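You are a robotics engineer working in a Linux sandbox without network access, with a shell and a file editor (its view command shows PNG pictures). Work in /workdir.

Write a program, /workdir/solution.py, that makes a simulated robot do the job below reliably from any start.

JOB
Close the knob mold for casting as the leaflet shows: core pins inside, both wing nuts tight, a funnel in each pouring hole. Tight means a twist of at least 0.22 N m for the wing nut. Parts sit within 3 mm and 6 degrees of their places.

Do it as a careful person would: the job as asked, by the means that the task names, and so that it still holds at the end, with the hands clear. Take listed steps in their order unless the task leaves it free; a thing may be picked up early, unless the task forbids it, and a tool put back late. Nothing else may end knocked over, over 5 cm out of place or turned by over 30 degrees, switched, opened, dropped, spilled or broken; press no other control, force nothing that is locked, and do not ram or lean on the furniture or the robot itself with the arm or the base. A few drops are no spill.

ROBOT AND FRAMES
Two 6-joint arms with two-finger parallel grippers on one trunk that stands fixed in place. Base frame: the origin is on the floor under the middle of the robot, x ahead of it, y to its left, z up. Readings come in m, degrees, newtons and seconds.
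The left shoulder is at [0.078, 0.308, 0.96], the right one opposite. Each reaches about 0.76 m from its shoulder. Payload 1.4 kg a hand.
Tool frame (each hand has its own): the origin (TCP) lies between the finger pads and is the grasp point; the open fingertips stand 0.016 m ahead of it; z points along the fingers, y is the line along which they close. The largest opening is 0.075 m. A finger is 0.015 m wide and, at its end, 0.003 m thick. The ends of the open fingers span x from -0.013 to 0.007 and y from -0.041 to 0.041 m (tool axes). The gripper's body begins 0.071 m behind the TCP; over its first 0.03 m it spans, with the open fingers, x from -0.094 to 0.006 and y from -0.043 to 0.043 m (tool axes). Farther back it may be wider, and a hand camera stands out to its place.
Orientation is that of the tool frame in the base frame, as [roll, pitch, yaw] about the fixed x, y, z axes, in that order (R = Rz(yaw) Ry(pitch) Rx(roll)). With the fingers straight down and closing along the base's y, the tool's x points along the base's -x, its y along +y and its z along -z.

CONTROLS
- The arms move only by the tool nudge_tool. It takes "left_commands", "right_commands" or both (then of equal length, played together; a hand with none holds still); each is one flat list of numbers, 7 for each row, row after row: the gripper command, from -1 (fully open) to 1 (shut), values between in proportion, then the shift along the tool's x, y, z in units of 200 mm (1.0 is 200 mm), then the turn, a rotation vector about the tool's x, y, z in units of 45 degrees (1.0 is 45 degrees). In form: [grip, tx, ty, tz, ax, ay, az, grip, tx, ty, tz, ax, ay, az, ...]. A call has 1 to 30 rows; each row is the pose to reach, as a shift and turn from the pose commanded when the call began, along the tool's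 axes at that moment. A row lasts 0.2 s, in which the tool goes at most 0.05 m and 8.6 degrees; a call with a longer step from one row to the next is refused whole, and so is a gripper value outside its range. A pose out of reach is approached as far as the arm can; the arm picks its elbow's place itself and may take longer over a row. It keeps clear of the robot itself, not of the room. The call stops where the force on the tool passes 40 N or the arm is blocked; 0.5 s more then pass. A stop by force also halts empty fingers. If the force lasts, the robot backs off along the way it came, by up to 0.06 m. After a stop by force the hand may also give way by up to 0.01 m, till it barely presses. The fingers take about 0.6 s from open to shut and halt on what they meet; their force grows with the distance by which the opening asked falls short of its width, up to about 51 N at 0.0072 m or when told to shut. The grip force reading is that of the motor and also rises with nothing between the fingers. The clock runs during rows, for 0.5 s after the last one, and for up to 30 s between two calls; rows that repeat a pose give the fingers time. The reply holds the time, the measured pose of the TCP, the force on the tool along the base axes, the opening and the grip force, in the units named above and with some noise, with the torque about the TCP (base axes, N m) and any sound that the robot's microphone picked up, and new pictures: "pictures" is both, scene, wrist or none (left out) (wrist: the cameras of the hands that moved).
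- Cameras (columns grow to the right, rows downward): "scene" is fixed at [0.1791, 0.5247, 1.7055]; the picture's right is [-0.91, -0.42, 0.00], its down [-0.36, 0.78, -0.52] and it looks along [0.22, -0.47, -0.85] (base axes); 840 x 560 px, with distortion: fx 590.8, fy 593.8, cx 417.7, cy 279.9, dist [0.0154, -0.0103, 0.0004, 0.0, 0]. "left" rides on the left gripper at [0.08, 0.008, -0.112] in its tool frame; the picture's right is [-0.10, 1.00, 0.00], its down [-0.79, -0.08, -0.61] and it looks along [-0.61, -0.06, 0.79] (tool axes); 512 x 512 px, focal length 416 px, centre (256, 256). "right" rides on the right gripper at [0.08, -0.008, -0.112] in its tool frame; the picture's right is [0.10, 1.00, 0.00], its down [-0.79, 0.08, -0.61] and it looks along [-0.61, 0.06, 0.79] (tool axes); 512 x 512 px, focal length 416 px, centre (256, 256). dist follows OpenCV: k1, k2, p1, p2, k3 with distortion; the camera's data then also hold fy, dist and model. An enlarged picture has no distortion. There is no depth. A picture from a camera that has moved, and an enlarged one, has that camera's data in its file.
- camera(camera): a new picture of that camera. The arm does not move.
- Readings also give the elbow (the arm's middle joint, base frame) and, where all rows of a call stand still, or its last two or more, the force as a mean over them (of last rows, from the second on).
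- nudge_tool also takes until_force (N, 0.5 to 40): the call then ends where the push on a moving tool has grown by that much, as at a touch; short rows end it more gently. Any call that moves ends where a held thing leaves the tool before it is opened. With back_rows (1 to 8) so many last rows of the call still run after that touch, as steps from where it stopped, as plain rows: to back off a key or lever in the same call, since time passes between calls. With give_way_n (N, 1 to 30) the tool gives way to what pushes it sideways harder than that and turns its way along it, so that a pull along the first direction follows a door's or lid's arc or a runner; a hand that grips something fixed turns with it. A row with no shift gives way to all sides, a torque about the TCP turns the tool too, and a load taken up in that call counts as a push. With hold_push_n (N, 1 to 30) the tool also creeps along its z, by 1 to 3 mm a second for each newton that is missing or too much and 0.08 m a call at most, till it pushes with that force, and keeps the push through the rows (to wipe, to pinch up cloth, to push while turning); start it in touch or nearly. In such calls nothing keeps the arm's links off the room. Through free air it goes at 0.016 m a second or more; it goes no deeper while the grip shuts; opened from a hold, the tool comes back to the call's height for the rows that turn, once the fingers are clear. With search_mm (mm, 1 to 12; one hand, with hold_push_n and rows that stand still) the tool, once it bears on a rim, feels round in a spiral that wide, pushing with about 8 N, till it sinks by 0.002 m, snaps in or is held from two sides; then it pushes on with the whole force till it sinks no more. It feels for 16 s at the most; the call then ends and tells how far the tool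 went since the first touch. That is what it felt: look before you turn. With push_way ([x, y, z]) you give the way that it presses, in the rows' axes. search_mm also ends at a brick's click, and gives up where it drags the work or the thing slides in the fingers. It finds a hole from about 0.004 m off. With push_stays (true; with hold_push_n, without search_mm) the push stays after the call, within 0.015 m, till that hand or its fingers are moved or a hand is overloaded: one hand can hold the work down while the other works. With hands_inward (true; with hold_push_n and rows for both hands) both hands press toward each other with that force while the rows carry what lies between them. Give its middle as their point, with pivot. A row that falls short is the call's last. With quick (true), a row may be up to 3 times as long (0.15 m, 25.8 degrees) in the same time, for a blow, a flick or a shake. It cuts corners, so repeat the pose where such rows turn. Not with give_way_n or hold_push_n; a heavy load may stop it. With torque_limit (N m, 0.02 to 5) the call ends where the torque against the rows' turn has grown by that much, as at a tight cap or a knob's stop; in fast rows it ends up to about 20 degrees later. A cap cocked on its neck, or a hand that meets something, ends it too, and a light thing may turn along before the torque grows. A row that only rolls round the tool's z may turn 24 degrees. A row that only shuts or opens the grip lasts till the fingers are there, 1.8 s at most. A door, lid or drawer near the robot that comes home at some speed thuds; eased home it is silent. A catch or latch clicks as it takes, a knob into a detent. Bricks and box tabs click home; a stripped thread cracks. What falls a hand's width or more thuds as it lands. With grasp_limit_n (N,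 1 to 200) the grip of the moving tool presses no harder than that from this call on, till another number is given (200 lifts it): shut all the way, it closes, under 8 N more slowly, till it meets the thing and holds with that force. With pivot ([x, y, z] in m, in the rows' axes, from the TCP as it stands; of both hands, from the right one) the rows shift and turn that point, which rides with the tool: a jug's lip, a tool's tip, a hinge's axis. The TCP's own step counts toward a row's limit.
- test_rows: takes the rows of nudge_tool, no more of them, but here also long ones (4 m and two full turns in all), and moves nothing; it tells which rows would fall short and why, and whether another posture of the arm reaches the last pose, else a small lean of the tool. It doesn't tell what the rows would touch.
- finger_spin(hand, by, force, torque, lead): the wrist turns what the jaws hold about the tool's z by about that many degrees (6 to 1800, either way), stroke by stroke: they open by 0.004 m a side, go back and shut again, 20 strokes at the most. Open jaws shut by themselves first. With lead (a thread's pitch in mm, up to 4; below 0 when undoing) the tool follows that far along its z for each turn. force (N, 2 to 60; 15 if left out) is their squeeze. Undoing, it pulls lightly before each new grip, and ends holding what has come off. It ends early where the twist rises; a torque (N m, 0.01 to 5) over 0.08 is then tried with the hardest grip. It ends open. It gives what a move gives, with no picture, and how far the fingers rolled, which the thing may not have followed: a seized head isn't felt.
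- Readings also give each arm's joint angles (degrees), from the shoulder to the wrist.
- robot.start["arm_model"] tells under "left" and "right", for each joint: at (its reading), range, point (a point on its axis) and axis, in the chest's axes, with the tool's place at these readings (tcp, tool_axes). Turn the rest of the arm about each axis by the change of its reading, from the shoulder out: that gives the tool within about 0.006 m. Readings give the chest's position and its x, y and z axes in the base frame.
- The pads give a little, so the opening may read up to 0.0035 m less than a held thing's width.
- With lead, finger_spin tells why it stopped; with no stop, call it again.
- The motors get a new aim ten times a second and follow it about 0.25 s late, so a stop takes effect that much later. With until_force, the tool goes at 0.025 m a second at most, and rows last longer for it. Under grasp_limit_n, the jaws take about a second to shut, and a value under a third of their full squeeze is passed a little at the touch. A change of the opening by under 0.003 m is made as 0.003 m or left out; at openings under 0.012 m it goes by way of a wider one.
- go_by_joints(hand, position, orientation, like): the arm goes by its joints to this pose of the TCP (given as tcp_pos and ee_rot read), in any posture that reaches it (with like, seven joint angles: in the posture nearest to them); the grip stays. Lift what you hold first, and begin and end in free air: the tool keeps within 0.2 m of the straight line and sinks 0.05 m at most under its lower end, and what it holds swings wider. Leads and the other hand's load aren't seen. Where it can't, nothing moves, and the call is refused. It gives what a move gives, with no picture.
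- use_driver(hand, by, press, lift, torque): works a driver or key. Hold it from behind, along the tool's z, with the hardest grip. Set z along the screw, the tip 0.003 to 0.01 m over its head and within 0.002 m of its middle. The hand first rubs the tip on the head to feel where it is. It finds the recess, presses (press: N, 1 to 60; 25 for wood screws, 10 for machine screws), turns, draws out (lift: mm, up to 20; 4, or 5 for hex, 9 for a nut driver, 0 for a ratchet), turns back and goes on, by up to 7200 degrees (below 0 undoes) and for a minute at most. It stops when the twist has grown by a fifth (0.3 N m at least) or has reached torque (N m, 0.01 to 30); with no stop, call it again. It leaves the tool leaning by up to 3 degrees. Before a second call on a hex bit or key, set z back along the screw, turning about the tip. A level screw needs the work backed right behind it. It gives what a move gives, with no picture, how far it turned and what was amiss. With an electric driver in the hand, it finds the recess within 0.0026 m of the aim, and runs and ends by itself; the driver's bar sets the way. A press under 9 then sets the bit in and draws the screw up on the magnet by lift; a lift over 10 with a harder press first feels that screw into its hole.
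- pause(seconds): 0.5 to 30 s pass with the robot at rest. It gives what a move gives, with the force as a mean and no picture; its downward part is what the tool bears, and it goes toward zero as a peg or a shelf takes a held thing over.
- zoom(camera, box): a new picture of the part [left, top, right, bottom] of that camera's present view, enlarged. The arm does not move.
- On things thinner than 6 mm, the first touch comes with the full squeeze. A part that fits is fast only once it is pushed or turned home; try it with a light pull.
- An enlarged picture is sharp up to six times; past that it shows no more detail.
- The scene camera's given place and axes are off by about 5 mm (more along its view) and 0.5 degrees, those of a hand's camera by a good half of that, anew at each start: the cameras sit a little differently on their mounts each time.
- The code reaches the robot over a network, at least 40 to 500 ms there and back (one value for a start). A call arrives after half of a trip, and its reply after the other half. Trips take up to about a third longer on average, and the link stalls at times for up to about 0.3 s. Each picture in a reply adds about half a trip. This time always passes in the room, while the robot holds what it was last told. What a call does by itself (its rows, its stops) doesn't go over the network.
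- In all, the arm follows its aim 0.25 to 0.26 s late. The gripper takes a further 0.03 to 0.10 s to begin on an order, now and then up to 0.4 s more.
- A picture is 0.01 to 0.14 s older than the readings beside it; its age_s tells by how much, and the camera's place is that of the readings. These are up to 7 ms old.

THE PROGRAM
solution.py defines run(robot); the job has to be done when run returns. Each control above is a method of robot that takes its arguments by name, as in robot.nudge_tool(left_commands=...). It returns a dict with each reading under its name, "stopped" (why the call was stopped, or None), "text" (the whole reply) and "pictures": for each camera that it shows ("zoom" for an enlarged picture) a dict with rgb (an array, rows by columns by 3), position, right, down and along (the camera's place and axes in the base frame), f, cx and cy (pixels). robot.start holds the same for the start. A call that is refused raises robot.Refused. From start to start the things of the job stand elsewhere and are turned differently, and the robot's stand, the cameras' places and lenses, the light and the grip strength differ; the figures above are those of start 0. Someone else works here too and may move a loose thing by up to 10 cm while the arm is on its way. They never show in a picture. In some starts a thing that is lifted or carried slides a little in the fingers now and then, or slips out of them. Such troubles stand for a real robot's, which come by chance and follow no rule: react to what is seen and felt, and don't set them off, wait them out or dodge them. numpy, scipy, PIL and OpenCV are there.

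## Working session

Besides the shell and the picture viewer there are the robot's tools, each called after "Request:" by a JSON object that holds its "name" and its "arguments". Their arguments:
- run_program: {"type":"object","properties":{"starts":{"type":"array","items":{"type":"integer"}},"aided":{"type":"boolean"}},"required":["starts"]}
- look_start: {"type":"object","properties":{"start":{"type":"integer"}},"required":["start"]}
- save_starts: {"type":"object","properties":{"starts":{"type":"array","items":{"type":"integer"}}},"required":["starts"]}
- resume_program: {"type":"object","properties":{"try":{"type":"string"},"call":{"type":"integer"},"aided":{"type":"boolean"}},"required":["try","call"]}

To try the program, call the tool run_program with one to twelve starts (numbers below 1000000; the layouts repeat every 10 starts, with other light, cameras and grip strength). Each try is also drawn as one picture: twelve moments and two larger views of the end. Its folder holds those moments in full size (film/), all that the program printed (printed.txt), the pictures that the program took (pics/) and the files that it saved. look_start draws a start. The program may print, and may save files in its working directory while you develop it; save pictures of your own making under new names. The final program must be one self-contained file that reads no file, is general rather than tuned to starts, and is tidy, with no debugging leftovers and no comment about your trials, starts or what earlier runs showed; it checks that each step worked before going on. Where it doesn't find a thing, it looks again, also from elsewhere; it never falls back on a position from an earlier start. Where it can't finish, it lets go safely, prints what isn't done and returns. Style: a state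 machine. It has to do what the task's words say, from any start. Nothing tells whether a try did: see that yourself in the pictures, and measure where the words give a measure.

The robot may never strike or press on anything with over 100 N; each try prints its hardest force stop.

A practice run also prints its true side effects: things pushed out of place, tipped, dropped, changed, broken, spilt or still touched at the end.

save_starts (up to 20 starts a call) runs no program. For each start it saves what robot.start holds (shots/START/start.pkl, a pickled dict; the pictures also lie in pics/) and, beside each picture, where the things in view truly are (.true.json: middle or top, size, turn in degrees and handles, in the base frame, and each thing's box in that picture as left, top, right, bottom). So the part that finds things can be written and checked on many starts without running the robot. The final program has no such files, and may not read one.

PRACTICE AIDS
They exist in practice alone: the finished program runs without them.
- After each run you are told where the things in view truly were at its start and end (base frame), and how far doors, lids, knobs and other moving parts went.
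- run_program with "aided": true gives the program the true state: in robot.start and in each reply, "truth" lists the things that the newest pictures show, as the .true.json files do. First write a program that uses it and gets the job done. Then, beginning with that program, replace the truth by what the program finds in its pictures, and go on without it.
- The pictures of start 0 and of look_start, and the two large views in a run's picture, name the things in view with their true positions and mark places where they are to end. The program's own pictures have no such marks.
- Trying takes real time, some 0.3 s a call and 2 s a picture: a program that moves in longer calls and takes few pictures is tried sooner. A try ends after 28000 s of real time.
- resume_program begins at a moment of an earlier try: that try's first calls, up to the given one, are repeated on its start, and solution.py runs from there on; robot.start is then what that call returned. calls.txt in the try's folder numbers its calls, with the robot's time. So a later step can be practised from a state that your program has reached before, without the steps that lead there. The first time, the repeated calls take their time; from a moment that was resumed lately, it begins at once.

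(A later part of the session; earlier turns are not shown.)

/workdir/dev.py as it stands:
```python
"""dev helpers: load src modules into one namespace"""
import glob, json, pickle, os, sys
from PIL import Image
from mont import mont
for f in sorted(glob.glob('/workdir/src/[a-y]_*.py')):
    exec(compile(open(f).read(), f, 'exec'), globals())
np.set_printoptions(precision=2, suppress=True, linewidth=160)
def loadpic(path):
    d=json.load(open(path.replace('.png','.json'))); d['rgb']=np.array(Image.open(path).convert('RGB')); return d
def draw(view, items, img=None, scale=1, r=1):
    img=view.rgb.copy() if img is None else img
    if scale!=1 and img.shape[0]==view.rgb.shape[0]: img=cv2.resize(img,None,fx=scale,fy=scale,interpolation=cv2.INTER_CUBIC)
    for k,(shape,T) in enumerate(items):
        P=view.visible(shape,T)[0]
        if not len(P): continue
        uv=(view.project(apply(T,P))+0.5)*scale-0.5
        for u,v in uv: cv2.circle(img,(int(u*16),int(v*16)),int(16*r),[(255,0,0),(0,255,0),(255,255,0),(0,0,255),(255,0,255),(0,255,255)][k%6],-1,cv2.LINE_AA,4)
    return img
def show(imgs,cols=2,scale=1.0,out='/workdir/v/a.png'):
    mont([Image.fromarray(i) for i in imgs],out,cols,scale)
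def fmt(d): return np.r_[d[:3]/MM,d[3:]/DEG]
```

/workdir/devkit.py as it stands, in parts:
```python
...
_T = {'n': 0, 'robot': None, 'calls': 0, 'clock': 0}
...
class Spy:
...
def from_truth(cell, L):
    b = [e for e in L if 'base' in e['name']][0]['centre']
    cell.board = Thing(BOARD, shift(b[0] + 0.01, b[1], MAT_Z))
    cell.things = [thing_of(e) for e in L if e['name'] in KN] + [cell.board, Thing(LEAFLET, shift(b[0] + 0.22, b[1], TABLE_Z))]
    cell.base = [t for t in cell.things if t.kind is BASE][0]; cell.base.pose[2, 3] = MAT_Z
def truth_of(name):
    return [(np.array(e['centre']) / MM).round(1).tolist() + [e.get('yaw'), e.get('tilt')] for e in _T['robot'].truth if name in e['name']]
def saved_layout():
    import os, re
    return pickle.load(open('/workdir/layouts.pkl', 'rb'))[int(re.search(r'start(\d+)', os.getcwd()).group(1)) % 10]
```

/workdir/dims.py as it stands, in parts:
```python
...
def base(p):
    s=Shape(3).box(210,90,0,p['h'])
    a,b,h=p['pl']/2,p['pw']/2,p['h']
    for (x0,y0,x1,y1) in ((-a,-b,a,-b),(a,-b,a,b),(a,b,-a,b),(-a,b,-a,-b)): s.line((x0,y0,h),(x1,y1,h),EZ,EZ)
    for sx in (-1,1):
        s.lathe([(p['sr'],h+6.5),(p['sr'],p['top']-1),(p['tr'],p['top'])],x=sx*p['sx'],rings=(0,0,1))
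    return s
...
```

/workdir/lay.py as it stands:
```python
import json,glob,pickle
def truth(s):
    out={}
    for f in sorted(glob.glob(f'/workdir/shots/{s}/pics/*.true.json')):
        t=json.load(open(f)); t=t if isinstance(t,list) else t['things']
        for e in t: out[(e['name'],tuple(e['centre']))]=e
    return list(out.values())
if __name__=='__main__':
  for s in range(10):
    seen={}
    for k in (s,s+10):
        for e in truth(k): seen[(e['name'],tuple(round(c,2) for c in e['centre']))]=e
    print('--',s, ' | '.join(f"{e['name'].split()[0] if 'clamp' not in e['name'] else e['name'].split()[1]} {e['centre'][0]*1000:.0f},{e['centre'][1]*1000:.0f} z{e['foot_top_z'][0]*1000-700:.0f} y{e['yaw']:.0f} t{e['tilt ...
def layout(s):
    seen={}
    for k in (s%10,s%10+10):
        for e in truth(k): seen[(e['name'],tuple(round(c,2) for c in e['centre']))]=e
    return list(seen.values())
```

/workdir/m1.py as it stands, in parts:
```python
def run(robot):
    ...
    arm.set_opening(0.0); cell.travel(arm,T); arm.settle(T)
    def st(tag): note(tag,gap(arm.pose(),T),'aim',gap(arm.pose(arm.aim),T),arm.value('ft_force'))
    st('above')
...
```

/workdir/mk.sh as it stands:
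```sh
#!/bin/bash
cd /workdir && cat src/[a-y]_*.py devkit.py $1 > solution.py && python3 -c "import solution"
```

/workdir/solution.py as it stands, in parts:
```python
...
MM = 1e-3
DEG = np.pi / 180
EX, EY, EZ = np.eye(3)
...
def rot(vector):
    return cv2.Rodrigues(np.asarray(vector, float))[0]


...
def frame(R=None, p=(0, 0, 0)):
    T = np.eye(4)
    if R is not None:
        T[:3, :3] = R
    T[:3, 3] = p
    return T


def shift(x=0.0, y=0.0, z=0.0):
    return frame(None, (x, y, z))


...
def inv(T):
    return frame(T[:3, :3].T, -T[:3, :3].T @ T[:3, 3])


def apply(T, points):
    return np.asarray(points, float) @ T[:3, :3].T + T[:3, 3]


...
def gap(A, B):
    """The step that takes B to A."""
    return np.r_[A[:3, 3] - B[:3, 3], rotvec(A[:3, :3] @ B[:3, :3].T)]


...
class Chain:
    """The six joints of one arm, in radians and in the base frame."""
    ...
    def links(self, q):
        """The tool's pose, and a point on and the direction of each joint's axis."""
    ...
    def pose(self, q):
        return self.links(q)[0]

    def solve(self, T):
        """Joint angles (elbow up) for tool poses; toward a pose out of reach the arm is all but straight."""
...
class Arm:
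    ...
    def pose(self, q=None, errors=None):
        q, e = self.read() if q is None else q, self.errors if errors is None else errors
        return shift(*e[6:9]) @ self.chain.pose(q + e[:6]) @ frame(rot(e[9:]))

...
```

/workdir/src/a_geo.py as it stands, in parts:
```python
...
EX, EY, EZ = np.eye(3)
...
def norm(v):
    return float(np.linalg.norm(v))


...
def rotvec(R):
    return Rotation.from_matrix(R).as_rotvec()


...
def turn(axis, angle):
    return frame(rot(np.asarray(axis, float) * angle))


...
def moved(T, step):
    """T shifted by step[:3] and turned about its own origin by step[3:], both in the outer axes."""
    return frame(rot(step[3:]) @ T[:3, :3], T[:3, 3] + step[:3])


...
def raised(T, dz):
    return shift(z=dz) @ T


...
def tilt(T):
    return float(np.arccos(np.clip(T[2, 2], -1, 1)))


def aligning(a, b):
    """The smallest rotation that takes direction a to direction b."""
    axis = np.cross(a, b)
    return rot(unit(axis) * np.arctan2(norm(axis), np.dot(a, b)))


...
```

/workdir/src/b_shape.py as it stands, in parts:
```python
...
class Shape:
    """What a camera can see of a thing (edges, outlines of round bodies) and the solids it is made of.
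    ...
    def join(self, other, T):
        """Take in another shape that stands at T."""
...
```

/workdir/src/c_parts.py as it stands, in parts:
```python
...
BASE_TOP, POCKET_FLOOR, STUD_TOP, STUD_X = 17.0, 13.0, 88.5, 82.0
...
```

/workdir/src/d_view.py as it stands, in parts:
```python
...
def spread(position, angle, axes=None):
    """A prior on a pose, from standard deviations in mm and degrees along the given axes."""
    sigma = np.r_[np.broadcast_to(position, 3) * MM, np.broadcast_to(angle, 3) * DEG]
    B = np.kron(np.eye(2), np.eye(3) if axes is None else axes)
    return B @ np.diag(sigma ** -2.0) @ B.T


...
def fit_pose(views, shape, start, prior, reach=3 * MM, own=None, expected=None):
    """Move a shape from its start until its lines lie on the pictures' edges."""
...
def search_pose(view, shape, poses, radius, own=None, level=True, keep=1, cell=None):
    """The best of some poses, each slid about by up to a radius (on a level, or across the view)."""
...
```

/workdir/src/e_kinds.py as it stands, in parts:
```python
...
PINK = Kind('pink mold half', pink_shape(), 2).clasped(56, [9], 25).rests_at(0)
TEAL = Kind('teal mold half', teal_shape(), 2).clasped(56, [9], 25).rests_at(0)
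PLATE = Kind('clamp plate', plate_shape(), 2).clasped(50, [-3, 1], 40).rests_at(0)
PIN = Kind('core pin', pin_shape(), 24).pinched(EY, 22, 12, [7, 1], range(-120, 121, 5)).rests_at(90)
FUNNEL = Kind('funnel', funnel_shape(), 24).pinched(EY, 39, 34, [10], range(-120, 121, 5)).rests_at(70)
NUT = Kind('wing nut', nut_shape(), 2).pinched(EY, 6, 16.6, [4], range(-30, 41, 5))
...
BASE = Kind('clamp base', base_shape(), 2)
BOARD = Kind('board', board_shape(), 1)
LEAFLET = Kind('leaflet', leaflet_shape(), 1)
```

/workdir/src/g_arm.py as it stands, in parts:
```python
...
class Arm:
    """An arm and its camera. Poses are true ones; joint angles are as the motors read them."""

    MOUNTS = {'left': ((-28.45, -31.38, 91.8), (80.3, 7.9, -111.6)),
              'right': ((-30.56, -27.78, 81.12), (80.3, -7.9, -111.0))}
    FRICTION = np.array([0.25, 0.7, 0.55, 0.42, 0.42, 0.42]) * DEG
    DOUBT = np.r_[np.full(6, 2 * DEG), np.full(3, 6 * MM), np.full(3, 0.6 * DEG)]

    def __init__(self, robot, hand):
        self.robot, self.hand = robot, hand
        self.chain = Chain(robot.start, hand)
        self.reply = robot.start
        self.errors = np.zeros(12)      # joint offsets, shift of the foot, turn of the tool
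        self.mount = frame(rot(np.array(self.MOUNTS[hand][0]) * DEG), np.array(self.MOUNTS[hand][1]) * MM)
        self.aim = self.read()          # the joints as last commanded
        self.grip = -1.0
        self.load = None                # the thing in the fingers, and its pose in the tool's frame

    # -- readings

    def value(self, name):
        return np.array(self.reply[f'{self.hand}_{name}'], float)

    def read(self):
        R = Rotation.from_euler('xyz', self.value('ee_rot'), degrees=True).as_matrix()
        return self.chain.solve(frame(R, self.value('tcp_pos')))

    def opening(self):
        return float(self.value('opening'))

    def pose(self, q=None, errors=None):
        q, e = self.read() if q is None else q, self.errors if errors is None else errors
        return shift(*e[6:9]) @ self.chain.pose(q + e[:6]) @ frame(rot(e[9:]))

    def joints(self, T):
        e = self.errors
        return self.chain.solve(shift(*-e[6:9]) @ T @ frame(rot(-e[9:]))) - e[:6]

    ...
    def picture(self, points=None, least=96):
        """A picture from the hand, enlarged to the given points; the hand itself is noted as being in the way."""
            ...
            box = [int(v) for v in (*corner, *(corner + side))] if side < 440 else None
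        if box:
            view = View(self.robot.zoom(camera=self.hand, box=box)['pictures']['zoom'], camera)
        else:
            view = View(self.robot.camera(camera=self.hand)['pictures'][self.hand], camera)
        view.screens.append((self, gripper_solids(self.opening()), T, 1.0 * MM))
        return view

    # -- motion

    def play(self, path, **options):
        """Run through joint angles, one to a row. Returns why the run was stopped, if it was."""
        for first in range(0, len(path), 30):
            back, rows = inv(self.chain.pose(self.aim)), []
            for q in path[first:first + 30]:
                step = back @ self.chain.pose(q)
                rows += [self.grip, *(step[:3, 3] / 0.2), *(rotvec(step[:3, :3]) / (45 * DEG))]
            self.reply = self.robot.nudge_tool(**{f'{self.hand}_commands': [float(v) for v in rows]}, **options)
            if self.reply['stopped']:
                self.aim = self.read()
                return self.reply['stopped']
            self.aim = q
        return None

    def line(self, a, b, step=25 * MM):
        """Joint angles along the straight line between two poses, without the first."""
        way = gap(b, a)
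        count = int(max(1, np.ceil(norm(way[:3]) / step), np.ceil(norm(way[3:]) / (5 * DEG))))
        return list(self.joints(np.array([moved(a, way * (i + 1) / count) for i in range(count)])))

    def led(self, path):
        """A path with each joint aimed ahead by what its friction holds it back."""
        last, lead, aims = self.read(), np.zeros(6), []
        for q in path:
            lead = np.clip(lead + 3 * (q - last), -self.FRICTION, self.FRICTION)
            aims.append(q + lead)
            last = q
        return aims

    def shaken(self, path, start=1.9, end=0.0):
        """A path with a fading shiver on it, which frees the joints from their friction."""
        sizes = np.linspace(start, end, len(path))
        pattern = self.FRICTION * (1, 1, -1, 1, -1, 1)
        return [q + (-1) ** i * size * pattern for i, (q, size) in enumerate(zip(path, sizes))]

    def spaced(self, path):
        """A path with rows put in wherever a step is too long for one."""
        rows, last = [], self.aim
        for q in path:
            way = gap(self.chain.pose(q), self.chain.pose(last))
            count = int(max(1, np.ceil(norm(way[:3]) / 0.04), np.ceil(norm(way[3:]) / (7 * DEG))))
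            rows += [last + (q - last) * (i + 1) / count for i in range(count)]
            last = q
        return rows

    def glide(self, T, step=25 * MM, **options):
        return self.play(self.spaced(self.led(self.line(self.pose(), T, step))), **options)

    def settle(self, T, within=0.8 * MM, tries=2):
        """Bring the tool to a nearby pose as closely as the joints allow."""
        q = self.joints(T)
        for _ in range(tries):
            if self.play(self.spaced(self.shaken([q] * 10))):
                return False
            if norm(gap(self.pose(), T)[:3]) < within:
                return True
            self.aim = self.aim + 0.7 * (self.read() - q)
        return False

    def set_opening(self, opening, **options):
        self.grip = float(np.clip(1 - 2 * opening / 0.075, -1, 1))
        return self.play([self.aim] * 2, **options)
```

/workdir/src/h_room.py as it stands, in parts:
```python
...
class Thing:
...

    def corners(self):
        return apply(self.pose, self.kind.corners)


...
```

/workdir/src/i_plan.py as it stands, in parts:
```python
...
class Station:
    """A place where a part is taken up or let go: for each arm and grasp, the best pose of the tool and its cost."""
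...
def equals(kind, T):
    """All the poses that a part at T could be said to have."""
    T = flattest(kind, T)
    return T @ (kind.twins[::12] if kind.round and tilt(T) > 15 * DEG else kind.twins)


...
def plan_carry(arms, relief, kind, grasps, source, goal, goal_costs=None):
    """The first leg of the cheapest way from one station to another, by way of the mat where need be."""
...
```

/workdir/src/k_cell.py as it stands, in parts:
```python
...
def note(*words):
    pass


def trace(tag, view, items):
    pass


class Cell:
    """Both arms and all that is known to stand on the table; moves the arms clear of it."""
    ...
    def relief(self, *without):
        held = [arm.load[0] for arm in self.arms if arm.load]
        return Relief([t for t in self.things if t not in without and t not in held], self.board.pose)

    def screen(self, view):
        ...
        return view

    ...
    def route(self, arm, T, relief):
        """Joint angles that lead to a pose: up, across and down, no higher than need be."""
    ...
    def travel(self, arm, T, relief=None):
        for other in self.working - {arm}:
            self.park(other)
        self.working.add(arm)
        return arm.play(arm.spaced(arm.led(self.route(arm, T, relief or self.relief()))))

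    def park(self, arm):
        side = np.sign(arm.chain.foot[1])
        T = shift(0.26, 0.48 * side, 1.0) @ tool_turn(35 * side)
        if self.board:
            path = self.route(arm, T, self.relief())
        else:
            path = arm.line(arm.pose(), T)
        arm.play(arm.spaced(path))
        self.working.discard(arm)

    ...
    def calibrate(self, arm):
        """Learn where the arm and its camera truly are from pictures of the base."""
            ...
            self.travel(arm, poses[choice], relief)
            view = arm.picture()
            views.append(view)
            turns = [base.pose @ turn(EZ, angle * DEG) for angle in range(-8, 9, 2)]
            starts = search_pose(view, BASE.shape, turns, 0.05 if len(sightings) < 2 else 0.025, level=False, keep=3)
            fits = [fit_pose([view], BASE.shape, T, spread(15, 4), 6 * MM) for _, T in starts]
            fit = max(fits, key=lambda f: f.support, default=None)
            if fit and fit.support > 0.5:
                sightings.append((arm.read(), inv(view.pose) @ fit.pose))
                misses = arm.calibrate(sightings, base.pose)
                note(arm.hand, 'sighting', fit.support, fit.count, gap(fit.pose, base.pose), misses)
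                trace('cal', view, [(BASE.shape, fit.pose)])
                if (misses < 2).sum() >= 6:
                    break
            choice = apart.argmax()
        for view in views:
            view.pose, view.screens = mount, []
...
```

```bash
cd /workdir && cut -c1-520 runs/010_start7/log.txt
```

```text
[3 8s] [{'name': 'pink mold half', 'centre': [0.245, 0.315, 0.765], 'size': [0.11, 0.056, 0.029], 'yaw': 51.0, 'tilt': 0, 'foot_top_z': [0.751, 0.78]}, {'name': 'teal mold half', 'centre': [0.507, 0.372, 0.765], 'size': [0.11, 0.056, 0.028], 'yaw': -13.0, 'tilt': 0, 'foot_top_z': [0.751, 0.779]}, {'name': 'clamp plate', 'centre': [0.485, -0.105, 0.766], 'size': [0.2, 0.05, 0.01], 'yaw': -90.0, 'tilt': 0, 'foot_top_z': [0.761, 0.771]}, {'name': 'core pin', 'centre': [0.417, 0.311, 0.766], 'size': [0.012, 0.012, 0.03
[5 13s] left sighting 0.9136 474 [ 12.4 -33.4  17.4  -5.6  -3.9   2.7] [0.41]
[7 19s] left sighting 0.9396 544 [-5.2  9.7 -0.4 -0.5  0.3  0.4] [0.85 0.95]
[9 26s] left sighting 0.9712 486 [-3.7 -0.1  0.4  0.5  0.4 -0.5] [1.02 0.84 0.79]
[12 36s] left sighting 0.8633 628 [-6.5 -3.8 -0.5 -1.1  1.8  0.4] [1.88 0.99 0.77 1.25]
[14 42s] left sighting 0.9513 540 [-0.2  1.2  4.3 -0.4  0.1  0.2] [2.08 0.95 0.79 1.02 0.63]
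[16 48s] left sighting 1 419 [-3.1 -0.5 -0.9 -0.6  0.3 -0.3] [2.31 0.94 0.66 0.92 0.73 0.96]
[18 57s] left sighting 0.9549 550 [ 1.9 -0.3  0.3 -0.6 -0.3  0.2] [2.16 1.07 0.83 0.91 0.71 1.03 0.69]
[18 57s] left mount 0.9702 [ 0.  -0.3  1.2  0.6  0.5  0.4] [ 0.3  -0.07  1.09  4.28  1.71 -2.59] [20.2 -2.  -4.6 -0.4 -0.   0.1] [2.1  1.03 0.88 0.96 0.7  0.98 0.65]
[138 322s] travel xy rms 0.88 max 1.63 z 0.21+-0.73
[138 322s] glide30 xy rms 1.06 max 1.50 z -0.32+-0.51
[138 322s] glide30 slow xy rms 0.96 max 1.61 z -0.41+-0.76
[138 322s] shake30 xy rms 1.48 max 1.97 z 2.98+-0.72
[138 322s] settle xy rms 0.78 max 1.58 z -0.13+-0.45
[138 322s] glide8 xy rms 0.89 max 1.32 z -0.46+-0.34
[138 322s] shake8 xy rms 1.87 max 2.66 z 2.65+-0.62
[138 322s] plain8 xy rms 1.79 max 2.54 z 4.77+-1.15
[142 335s] above [-0.3 -0.1 -0.9 -0.1  0.1 -0.2] aim [-0.2 -0.1 -0.6 -0.1  0.1 -0.1] [-0.7  0.  -0.1]
[143 338s]    <nudge_tool> {'until_force': 5} stopped in row 11 (left hand): the force on the tool changed by as much as was asked; the commanded pose now lies on the row's line, as far along as the tool got stopped in row 11 (left hand): the force on the tool changed by as much as was asked; the commanded pose now lies on the row's line, as far along as the tool got
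[143 338s] touch [ -0.2  -0.9 -12.5  -0.1   0.1  -0.1] aim [ -0.2  -0.9 -12.5  -0.1   0.1  -0.1] [ 0.5  0.1 -0.5]
[144 340s] zero row [ -0.2  -0.9 -12.6  -0.1   0.1  -0.1] aim [ -0.2  -0.9 -12.5  -0.1   0.1  -0.1] [-0.1  1.   0.8]
[146 344s] back [-2.1  0.3 -4.7  0.2  0.4 -0.1] aim [-0.  0.  0.  0.  0. -0.] [-0.4 -0.4 -1.5]
[148 350s] settled [-0.9 -0.2 -2.7  0.2  0.3  0. ] aim [-0.6 -0.1 -1.9  0.1  0.2  0. ] [-0.2 -0.1 -0.8]
[149 353s] pressed [  1.3   0.8 -13.7  -0.2  -0.4  -0.1] aim [ -4.2   1.3 -26.3  -0.3   0.9  -0.1] [-1.4 -0.4  4.5]
[150 356s] pressed more [  1.3  -1.  -14.4   0.2  -0.5   0. ] aim [ -4.7  -0.2 -36.1   0.5   0.8   0.2] [-0.3  0.6  7.9]
[152 360s] back [ 0.1  0.1 -0.4 -0.1 -0.2  0. ] aim [-0.  0.  0.  0.  0. -0.] [ 0.7 -1.  -0.3]
[153 364s] hold push [  5.6  -1.7 -14.2  -0.2  -1.2  -0. ] aim [-0.  0.  0.  0.  0. -0.] [-4.1  0.   5.5]
[155 368s] back [  0.2   0.2 -12.7   0.1   0.3   0. ] aim [-0.  0.  0.  0.  0. -0.] [ 0.3 -0.3  1.3]
[156 369s] by joints [-2.8  0.4 -9.2  0.2  1.  -0.1] aim [-0.  0.  0.  0.  0. -0.] [ 0.4 -0.1 -0.9]
[157 372s] back [-2.2  0.3 -3.4  0.3  0.6 -0.1] aim [-0.  0.  0.  0.  0. -0.] [ 0.4 -0.1 -0.8]
```

```bash
cd /workdir
cat > t.py <<'E'
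from dev import *
from scipy.optimize import least_squares
res=pickle.load(open('pnp.pkl','rb'))
for (s,h),(out,st,X) in res.items():
    ch=Chain(st,h); out=[o for o in out if o[2]>0.6]
    Q=np.array([ch.solve(o[0]) for o in out]); TB=None
    G=[];D=[]
    for q,o in zip(Q,out):
        T,P,A=ch.links(q); c=apply(T,(-0.035,0,-0.12))
        g=(np.cross(c-P,-EZ)*A).sum(1)
        g[1]+=((np.cross((P[2]+P[3])/2-P[1],-EZ)*1.0+np.cross(P[2]-P[1],-EZ)*1.0)@A[1]); g[2]+=np.cross((P[2]+P[3])/2-P[2],-EZ)@A[2]
        G.append(g); D.append(np.clip((ch.solve(o[4])-q)/DEG/0.3,-1,1))
    G=np.array(G);D=np.array(D)
    line=f'{s}{h[0]} '
    for name,use in (('q',(0,)),('q+sh',(0,1)),('q+sh+tr',(0,1,2)),('q+g',(0,3)),('q+sh+g',(0,1,3)),('+bl',(0,1,3,4)),('q+tool',(0,2,5)),('all',(0,1,2,3,4,5))):
        m=np.concatenate([np.full(n,float(i in use)) for i,n in enumerate((6,3,3,4,6,3))])
        def f(x,raw=False):
            x=x*m; r=[]
            for q,g,d,o in zip(Q,G,D,out):
                dq=x[:6]*DEG+np.r_[0,x[12:16]*g[1:5],0]*DEG*5+x[16:22]*d*DEG
                T=shift(*x[6:9]*MM)@ch.pose(q+dq)@frame(rot(x[9:12]*DEG),x[22:25]*MM)
                Y=inv(o[0])@o[6]
                r.append(fmt(gap(T@Y,o[1]@Y)))
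            r=np.array(r)
            return r if raw else np.r_[(r/np.repeat([1,0.3],3)).ravel(),x*0.03]
        x=least_squares(f,np.zeros(25)).x*m; r=f(x,True)
        line+=' | %s %.2f/%.2f'%(name,np.sqrt((r[:,:3]**2).sum(1).mean()),np.sqrt((r[:,3:]**2).sum(1).mean()))
        if name in('+bl',): ex='    q%s sh%s g%s bl%s'%(x[:6].round(1),x[6:9].round(0),x[12:16].round(2),x[16:22].round(2))
    print(line); print(ex)
E
time python3 t.py
```

```text
3l  | q 2.92/0.77 | q+sh 2.33/0.78 | q+sh+tr 1.46/0.40 | q+g 2.30/0.77 | q+sh+g 2.12/0.73 | +bl 1.94/0.71 | q+tool 1.95/0.47 | all 1.12/0.35
    q[ 1.   1.  -0.4 -1.8  0.7  0.2] sh[-6.  6.  1.] g[-0.1  -0.02  1.4   0.8 ] bl[-0.16 -0.05 -0.04 -0.04  0.01 -0.07]
3r  | q 3.94/1.45 | q+sh 3.55/1.42 | q+sh+tr 2.67/1.17 | q+g 3.61/1.41 | q+sh+g 3.30/1.36 | +bl 2.88/1.33 | q+tool 2.82/1.18 | all 2.21/1.15
    q[ 2.  -0.3  0.3  1.8  3.7 -1.9] sh[11. -2. -3.] g[ 0.22 -0.45  3.72  4.65] bl[-0.26 -0.17 -0.14 -0.11 -0.11 -0.08]
4l  | q 2.58/0.74 | q+sh 2.34/0.70 | q+sh+tr 1.79/0.40 | q+g 2.39/0.71 | q+sh+g 2.17/0.65 | +bl 1.71/0.60 | q+tool 1.89/0.42 | all 1.25/0.33
    q[ 0.5  1.5 -2.1  1.6 -0.4  1.9] sh[ 2.  9. -3.] g[-0.06  0.16  2.12 -0.11] bl[-0.23 -0.13 -0.05 -0.11 -0.18 -0.1 ]
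4r  | q 2.99/0.80 | q+sh 2.49/0.80 | q+sh+tr 1.61/0.42 | q+g 2.26/0.66 | q+sh+g 2.19/0.65 | +bl 1.98/0.60 | q+tool 1.76/0.49 | all 1.22/0.34
    q[ 0.7  0.2 -0.9 -0.8  0.8  2.2] sh[ 0. -5.  1.] g[0.06 0.46 1.84 3.5 ] bl[-0.23 -0.13 -0.06  0.01 -0.19 -0.07]
16l  | q 3.14/0.91 | q+sh 2.39/0.91 | q+sh+tr 1.38/0.51 | q+g 2.69/0.89 | q+sh+g 2.30/0.91 | +bl 2.13/0.89 | q+tool 2.15/0.56 | all 1.14/0.47
    q[ 1.2  0.6 -1.4 -0.7  0.6 -2.9] sh[-7.  4. -3.] g[-0.04  0.2   0.59  0.06] bl[-0.23 -0.04 -0.02  0.02 -0.17 -0.04]
16r  | q 2.52/0.67 | q+sh 2.38/0.65 | q+sh+tr 1.90/0.53 | q+g 2.07/0.60 | q+sh+g 1.99/0.58 | +bl 1.58/0.52 | q+tool 1.96/0.55 | all 1.38/0.50
    q[ 0.1  0.   4.2 -1.3  0.4 -1.8] sh[-3.  2.  2.] g[ 0.13 -2.    4.05  4.68] bl[-0.22 -0.07 -0.01 -0.05 -0.23  0.02]
real	2m58.339s
user	2m57.873s
sys	0m0.409s
```

```bash
cd /workdir && python3 - <<'E'
s=open('src/g_arm.py').read()
s=s.replace('''    FRICTION = np.array([0.25, 0.7, 0.55, 0.42, 0.42, 0.42]) * DEG
    DOUBT = np.r_[np.full(6, 2 * DEG), np.full(3, 6 * MM), np.full(3, 0.6 * DEG)]''','''    PLAY = np.array([0.21, 0.06, 0.03, 0.03, 0.15, 0.06]) * DEG
    DOUBT = np.r_[np.full(6, 2 * DEG), np.full(3, 12 * MM), np.full(3, 0.7 * DEG)]''')
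s=s.replace('''        self.aim = self.read()          # the joints as last commanded
''','''        self.aim = self.read()          # the joints as last commanded
        self.link = self.read()         # where the links stand, within the play of their gears
        self.friction = np.array([0.25, 0.7, 0.55, 0.42, 0.42, 0.42]) * DEG     # how far a motor trails its aim
        self.droop, self.droop_gain = np.zeros(6), np.full(6, 0.5)              # and how far it is off besides
''')
s=s.replace("q, e = self.read() if q is None else q,","q, e = self.link if q is None else q,")
i=s.index("    # -- motion")
s=s[:i]+'''    # -- motion

    def follow(self, motor, link, aim):
        """Where motors and links come to stand for an aim."""
        motor = np.clip(motor, aim - self.droop - self.friction, aim - self.droop + self.friction)
        return motor, np.clip(link, motor - self.PLAY, motor + self.PLAY)

    def play(self, aims, free=True, **options):
        """Run through aims for the joints, one to a row. Returns why the run was stopped, if it was."""
        aims, last = list(aims), self.aim
        rows = []
        for q in aims:
            way = gap(self.chain.pose(q), self.chain.pose(last))
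            count = int(max(1, np.ceil(norm(way[:3]) / 0.045), np.ceil(norm(way[3:]) / (8 * DEG))))
            rows += [last + (q - last) * (i + 1) / count for i in range(count)]
            last = q
        motor, link, side = self.read(), self.link, np.zeros(6)
        for first in range(0, len(rows), 30):
            back, commands = inv(self.chain.pose(self.aim)), []
            for q in rows[first:first + 30]:
                step = back @ self.chain.pose(q)
                commands += [self.grip, *(step[:3, 3] / 0.2), *(rotvec(step[:3, :3]) / (45 * DEG))]
                before = motor
                motor, link = self.follow(motor, link, q)
                side = np.where(motor != before, np.sign(motor - before), side)
            self.reply = self.robot.nudge_tool(**{f'{self.hand}_commands': [float(v) for v in commands]}, **options)
            self.aim = q
            if self.reply['stopped']:
                self.lost_track()
                return self.reply['stopped']
        self.link = np.clip(link, self.read() - self.PLAY, self.read() + self.PLAY)
        if free:
            miss = np.abs(side) * (motor - self.read())
            self.droop += self.droop_gain * miss
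            self.friction = np.clip(self.friction + 0.12 * side * miss * (self.droop_gain < 0.3), 0.1 * DEG, 1.5 * DEG)
            self.droop_gain = np.where(side != 0, np.maximum(0.55 * self.droop_gain, 0.2), self.droop_gain)
        return None

    def lost_track(self):
        self.aim, self.link = self.read(), self.read()
        self.droop_gain = np.full(6, 0.9)

    def lead(self, path):
        """The aims that take the links along a path, in spite of friction and play."""
        motor, link, aim, aims = self.read(), self.link, self.aim, []
        for q in path:
            aim = np.where(np.abs(q - link) > 0.04 * DEG,
                           q + self.droop + np.sign(q - link) * (self.friction + self.PLAY), aim)
            motor, link = self.follow(motor, link, aim)
            aims.append(aim)
        return aims

    def line(self, a, b, step=25 * MM):
        """Joint angles along the straight line between two poses, without the first."""
        way = gap(b, a)
        count = int(max(1, np.ceil(norm(way[:3]) / step), np.ceil(norm(way[3:]) / (5 * DEG))))
        return list(self.joints(np.array([moved(a, way * (i + 1) / count) for i in range(count)])))

    def glide(self, T, step=25 * MM, **options):
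        return self.play(self.lead(self.line(self.pose(), T, step)), **options)

    def reach(self, T, within=1.0 * MM, tries=3):
        """Glide to a pose in free air, and again while it is missed."""
        for _ in range(tries):
            if self.glide(T, 12 * MM):
                return False
            if norm(gap(self.pose(), T)[:3]) < within:
                return True
        return False

    def set_opening(self, opening, **options):
        self.grip = float(np.clip(1 - 2 * opening / 0.075, -1, 1))
        return self.play([self.aim], free=False, **options)
'''
open('src/g_arm.py','w').write(s)
s=open('src/k_cell.py').read()
s=s.replace("arm.play(arm.spaced(arm.led(self.route(arm, T, relief or self.relief()))))","arm.play(arm.lead(self.route(arm, T, relief or self.relief())))")
s=s.replace("arm.play(arm.spaced(path))","arm.play(arm.lead(path))")
s=s.replace("sightings.append((arm.read(), inv","sightings.append((arm.link, inv")
open('src/k_cell.py','w').write(s)
s=open('src/h_room.py').read()
s=s.replace('''    def corners(self):
        return apply(self.pose, self.kind.corners)
''','''    def corners(self, margin=0.0):
        """The corners of a box around the thing."""
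        low, high = self.kind.corners.min(0) - margin, self.kind.corners.max(0) + margin
        return apply(self.pose, list(product(*zip(low, high))))
''')
open('src/h_room.py','w').write(s)
E
cat >> src/k_cell.py <<'E'

    def spot(self, arm, thing, radius):
        """Look at a resting thing from where the hand is, and note where it lies."""
        view = self.screen(arm.picture(thing.corners(radius)))
        kind, middle = thing.kind, thing.middle()
        turns = [0] if kind.round and tilt(thing.pose) < 15 * DEG else (0, -5, 5, -10, 10)
        poses = [shift(*middle) @ turn(EZ, angle * DEG) @ shift(*-middle) @ thing.pose for angle in turns]
        fits = [fit_pose([view], kind.shape, T, spread((20, 20, 1.0), (0.7, 0.7, 10)), 3 * MM, own=thing)
                for _, T in search_pose(view, kind.shape, poses, radius, own=thing, keep=2)]
        fit = max(fits, key=lambda f: f.support, default=None)
        if fit:
            note('spot', kind.name, fit.support, fit.count, gap(fit.pose, thing.pose))
            trace('spot', view, [(kind.shape, fit.pose)])
        if fit is None or fit.support < 0.5:
            return False
        thing.pose = fit.pose
        return True

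    def mold(self):
        """The base and all that is seated on it, as one shape."""
        shape = Shape().join(BASE.shape, np.eye(4))
        for thing in self.things:
            if thing.seat is not None:
                shape.join(thing.kind.shape, thing.seat)
        return shape

    def move_base(self, T):
        self.base.pose = T
        for thing in self.things:
            if thing.seat is not None:
                thing.pose = T @ thing.seat

    def spot_mold(self, views, radius=0.0):
        shape, start = self.mold(), self.base.pose
        for view in views:
            view.screens = [s for s in view.screens if not isinstance(s[0], Thing)]
            view.screens += [(t, t.kind.shape, t.pose, 1.0 * MM) for t in self.things
                             if t.seat is None and t.kind not in (BOARD, BASE)]
        starts = [start]
        if radius:
            turns = [start @ turn(EZ, angle * DEG) for angle in range(-6, 7, 2)]
            starts = [T for _, T in search_pose(views[0], shape, turns, radius, keep=2)]
        fits = [fit_pose(views, shape, T, spread((5, 5, 3), (1, 1, 3)), 3 * MM) for T in starts]
        fit = max(fits, key=lambda f: f.support, default=None)
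        if fit:
            note('mold', fit.support, fit.count, gap(fit.pose, start))
        if fit is None or fit.support < 0.4:
            return False
        self.move_base(fit.pose)
        for view in views:
            view.screens = [s for s in view.screens if not isinstance(s[0], Thing)]
            self.screen(view)
        return True

    def spot_load(self, arm, views, radius=0.0):
        """Measure how the thing in the fingers sits."""
        thing, hold = arm.load
        tool = arm.pose()
        thing.pose = tool @ hold
        starts = [thing.pose]
        if radius:
            poses = [tool @ turn(EY, angle * DEG) @ hold for angle in (0, -6, 6)]
            starts += [T for _, T in search_pose(views[-1], thing.kind.shape, poses, radius, thing, level=False, keep=2)]
        prior = spread((3, 1.5, 3), (3, 5, 3), tool[:3, :3])
        fits = [fit_pose(views, thing.kind.shape, T, prior, (4 if radius else 2) * MM, thing, thing.pose) for T in starts]
        fit = max(fits, key=lambda f: f.support)
        step = gap(fit.pose, thing.pose)
        note('load', fit.support, fit.count, np.r_[step[:3] @ tool[:3, :3], step[3:] @ tool[:3, :3]])
        if fit.support < 0.4:
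            return False
        thing.pose, arm.load = fit.pose, (thing, inv(tool) @ fit.pose)
        return True
E
cat > m2.py <<'E'
def seats(k):
    z=POCKET_FLOOR
    S={PINK:[(0,z)],PIN:[(-24,z+6.6),(24,z+6.6)],TEAL:[(0,z+24)],PLATE:[(0,z+51.7)],NUT:[(-82,87),(82,87)],FUNNEL:[(-24,z+44.7),(24,z+44.7)]}[k]
    return [shift(x*MM,0,z*MM) for x,z in S]
ENTRY={PINK:4,PIN:10.4,TEAL:12,PLATE:24,NUT:1.5,FUNNEL:17}
def save(cell,tag):
    st={'arms':[{k:v for k,v in a.__dict__.items() if k in('errors','mount','aim','link','friction','droop','droop_gain','grip')} for a in cell.arms],
        'load':[(cell.things.index(a.load[0]),a.load[1]) if a.load else None for a in cell.arms],'working':[a in cell.working for a in cell.arms],
        'things':[(t.kind.name,t.pose,t.seat) for t in cell.things],'calls':_T['calls'],'start':{k:v for k,v in cell.robot.start.items()}}
    pickle.dump(st,open(f'state_{tag}.pkl','wb')); note('SAVED',tag)
def restore(robot,path):
    st=pickle.load(open(path,'rb')); now=robot.start; robot.start=st['start']; cell=Cell(robot)
    K={k.name:k for k in (PINK,TEAL,PLATE,PIN,FUNNEL,NUT,BASE,BOARD,LEAFLET)}
    for n,p,s in st['things']: t=Thing(K[n],p); t.seat=s; cell.things.append(t)
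    cell.base=[t for t in cell.things if t.kind is BASE][0]; cell.board=[t for t in cell.things if t.kind is BOARD][0]
    for a,d,l in zip(cell.arms,st['arms'],st['load']): a.__dict__.update(d); a.reply=now; a.load=(cell.things[l[0]],l[1]) if l else None
    cell.working={a for a,w in zip(cell.arms,st['working']) if w}; _T['calls']=st['calls']
    return cell
def take(cell,t,leg):
    arm=leg.arm; arm.grip=1-2*leg.grasp.opening/0.075
    old=t.pose; cell.travel(arm,raised(leg.take,0.05))
    cell.spot(arm,t,0.015)
    T=shift(*(t.middle()-apply(old,t.kind.middle)))@leg.take if t.kind.round and tilt(old)<0.3 else t.pose@inv(old)@leg.take
    arm.glide(raised(T,0.03)); arm.reach(T,1.5*MM,2); note('at take',gap(arm.pose(),T))
    arm.set_opening(0,grasp_limit_n=30); arm.play([arm.aim]*2,free=False); note('closed',arm.opening(),arm.value('finger_force'),gap(arm.pose(),T))
    hold=inv(arm.pose())@t.pose; hold[1,3]-=apply(hold,t.kind.middle)[1]
    arm.load=(t,hold); arm.droop_gain[:]=0.8
    arm.glide(raised(arm.pose(),0.05)); t.pose=arm.pose()@hold
    v=cell.screen(arm.picture(t.corners(6*MM))); cell.spot_load(arm,[v],5*MM); trace('load',v,[(t.kind.shape,t.pose)])
def nearest(kind,T,goal):
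    """goal, turned about its axis to be most like T"""
    if kind.round or kind is NUT: return frame(aligning(T[:3,2],goal[:3,2])@T[:3,:3],goal[:3,3])
    return min((goal@W for W in kind.twins),key=lambda G:norm(gap(G,T)[3:]))
def look(cell,arm,t,first=False):
    t.pose=arm.pose()@arm.load[1]
    views=[cell.screen(arm.picture())]
    if t.kind not in (PINK,TEAL,PLATE): views.append(cell.screen(arm.picture(t.corners(14*MM))))
    cell.spot_mold(views,0.012 if first else 0); cell.spot_load(arm,views[-1:],4*MM if first else 0)
    trace('look',views[-1],[(t.kind.shape,t.pose),(cell.mold(),cell.base.pose)])
def hover(cell,arm,t,seat,P):
    k=t.kind; up=lambda mm:nearest(k,P,cell.base.pose@seat)@shift(z=mm*MM)
    cell.travel(arm,up(ENTRY[k]+20)@inv(arm.load[1])); look(cell,arm,t,True)
    for i in range(4):
        arm.glide(up(ENTRY[k]+3)@inv(arm.load[1]),8*MM); look(cell,arm,t)
        e=gap(t.pose,up(ENTRY[k]+3)); note('hover error',e)
        if norm(e[:2])<0.6*MM: break
    return up
def put(cell,arm,t,seat,P):
    k=t.kind; up=hover(cell,arm,t,seat,P)
    for mm in (ENTRY[k]-6,-6 if k is not PLATE else 8):
        arm.glide(up(mm)@inv(arm.load[1]),3*MM,free=False); note('down',mm,gap(arm.pose()@arm.load[1],up(0)),arm.value('ft_force'))
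    look(cell,arm,t); note('seen',gap(t.pose,up(0)),truth_of(k.name.split()[-1] if k is not PINK and k is not TEAL else k.name),truth_of('base'))
    arm.play([arm.read()],free=False)
    arm.set_opening(arm.opening()+0.012); arm.load=None; arm.droop_gain[:]=0.8
    arm.glide(raised(arm.pose(),0.045)); t.pose=up(0)
    v=cell.screen(arm.picture()); cell.spot_mold([v]); t.pose=up(0)
    f=fit_pose([v],k.shape,t.pose,spread(2,2),3*MM,t); note('PLACED',k.name,f.support,fmt6(gap(inv(cell.base.pose)@f.pose,inv(cell.base.pose)@t.pose)),truth_of(k.name.split()[-1] if k is not PINK and k is not TEAL else k.name),truth_of('base'))
    trace('placed',v,[(k.shape,f.pose),(cell.mold(),cell.base.pose)])
    t.seat=inv(cell.base.pose)@t.pose
def fmt6(d): return d
def do(cell,k):
    free=seats(k)
    for t in [t for t in cell.things if t.kind is k]:
        rel=cell.relief(t); tw=PIN.twins if k is NUT else k.twins
        goal=Station(cell.arms,rel,k.grasps,[cell.base.pose@S@W for S in free for W in tw],slack=(12 if k is PLATE else 4)*MM)
        leg=plan_carry(cell.arms,rel,k,k.grasps,Station(cell.arms,rel,k.grasps,equals(k,t.pose)),goal)
        note('=====',k.name,leg.arm.hand,leg.cost,leg.final)
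        seat=free.pop(int(np.argmin([norm((cell.base.pose@S)[:3,3]-leg.part[:3,3]) for S in free])))
        take(cell,t,leg); put(cell,leg.arm,t,seat,leg.part)
def run(robot):
    robot=Spy(robot); cell=Cell(robot)
    for arm in cell.arms: cell.park(arm)
    from_truth(cell, saved_layout())
    for arm in cell.arms[::-1]: cell.calibrate(arm)
    save(cell,'cal')
    for k in (PINK,PIN,TEAL,PLATE): do(cell,k); save(cell,k.name.split()[0])
E
./mk.sh m2.py
```

```text
(no output)
```

Request:
{"name": "run_program", "arguments": {"starts": [7], "aided": true}}

```text
start 7: the program ran to its end; ended at 366 s after 175 calls; force stops 0; side effects: km plate is still touched; picture: runs/011_start7/film.png
truly, at the start (base frame, m): pink mold half middle [0.245, 0.315, 0.765], turned 51.0 degrees; teal mold half middle [0.507, 0.372, 0.765], turned -13.0 degrees; clamp plate middle [0.485, -0.105, 0.766], turned -90.0 degrees; core pin middle [0.417, 0.311, 0.766], turned -25.0 degrees; small funnel middle [0.387, -0.221, 0.773], turned -106.0 degrees; core pin middle [0.242, 0.13, 0.766], turned -57.0 degrees; small funnel middle [0.216, 0.028, 0.762], turned 160.0 degrees; wing nut middle [0.304, -0.131, 0.759], turned -162.0 degrees; wing nut middle [0.271, 0.084, 0.759], turned -11.0 degrees; clamp base middle [0.375, 0.085, 0.795], turned -90.0 degrees; mold project board middle [0.385, 0.085, 0.755], turned -90.0 degrees; mold leaflet middle [0.691, -0.016, 0.873], turned -82.0 degrees
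truly, at the end (base frame, m): pink mold half middle [0.247, 0.315, 0.765], turned 51.0 degrees; teal mold half middle [0.373, 0.087, 0.792], turned -91.0 degrees; clamp plate middle [0.236, 0.296, 0.812], turned 172.0 degrees; core pin middle [0.374, 0.111, 0.781], turned -91.0 degrees; small funnel middle [0.387, -0.221, 0.773], turned -106.0 degrees; core pin middle [0.373, 0.063, 0.781], turned -90.0 degrees; small funnel middle [0.216, 0.028, 0.762], turned 160.0 degrees; wing nut middle [0.306, -0.131, 0.759], turned -162.0 degrees; wing nut middle [0.274, 0.083, 0.759], turned -11.0 degrees; clamp base middle [0.375, 0.085, 0.795], turned -90.0 degrees; mold project board middle [0.385, 0.085, 0.755], turned -90.0 degrees; purple t-shirt middle [0.575, 0.594, 0.775], its own corners (two of the hem, then the upper outer ends) [[0.618, 0.594, 0.745], [0.575, 0.61, 0.745], [0.526, 0.674, 0.745], [0.586, 0.488, 0.747]], the middle of its top edge [0.525, 0.569, 0.745], 20% lying open; shirt basket middle [0.57, 0.59, 0.765], turned -90.0 degrees
```

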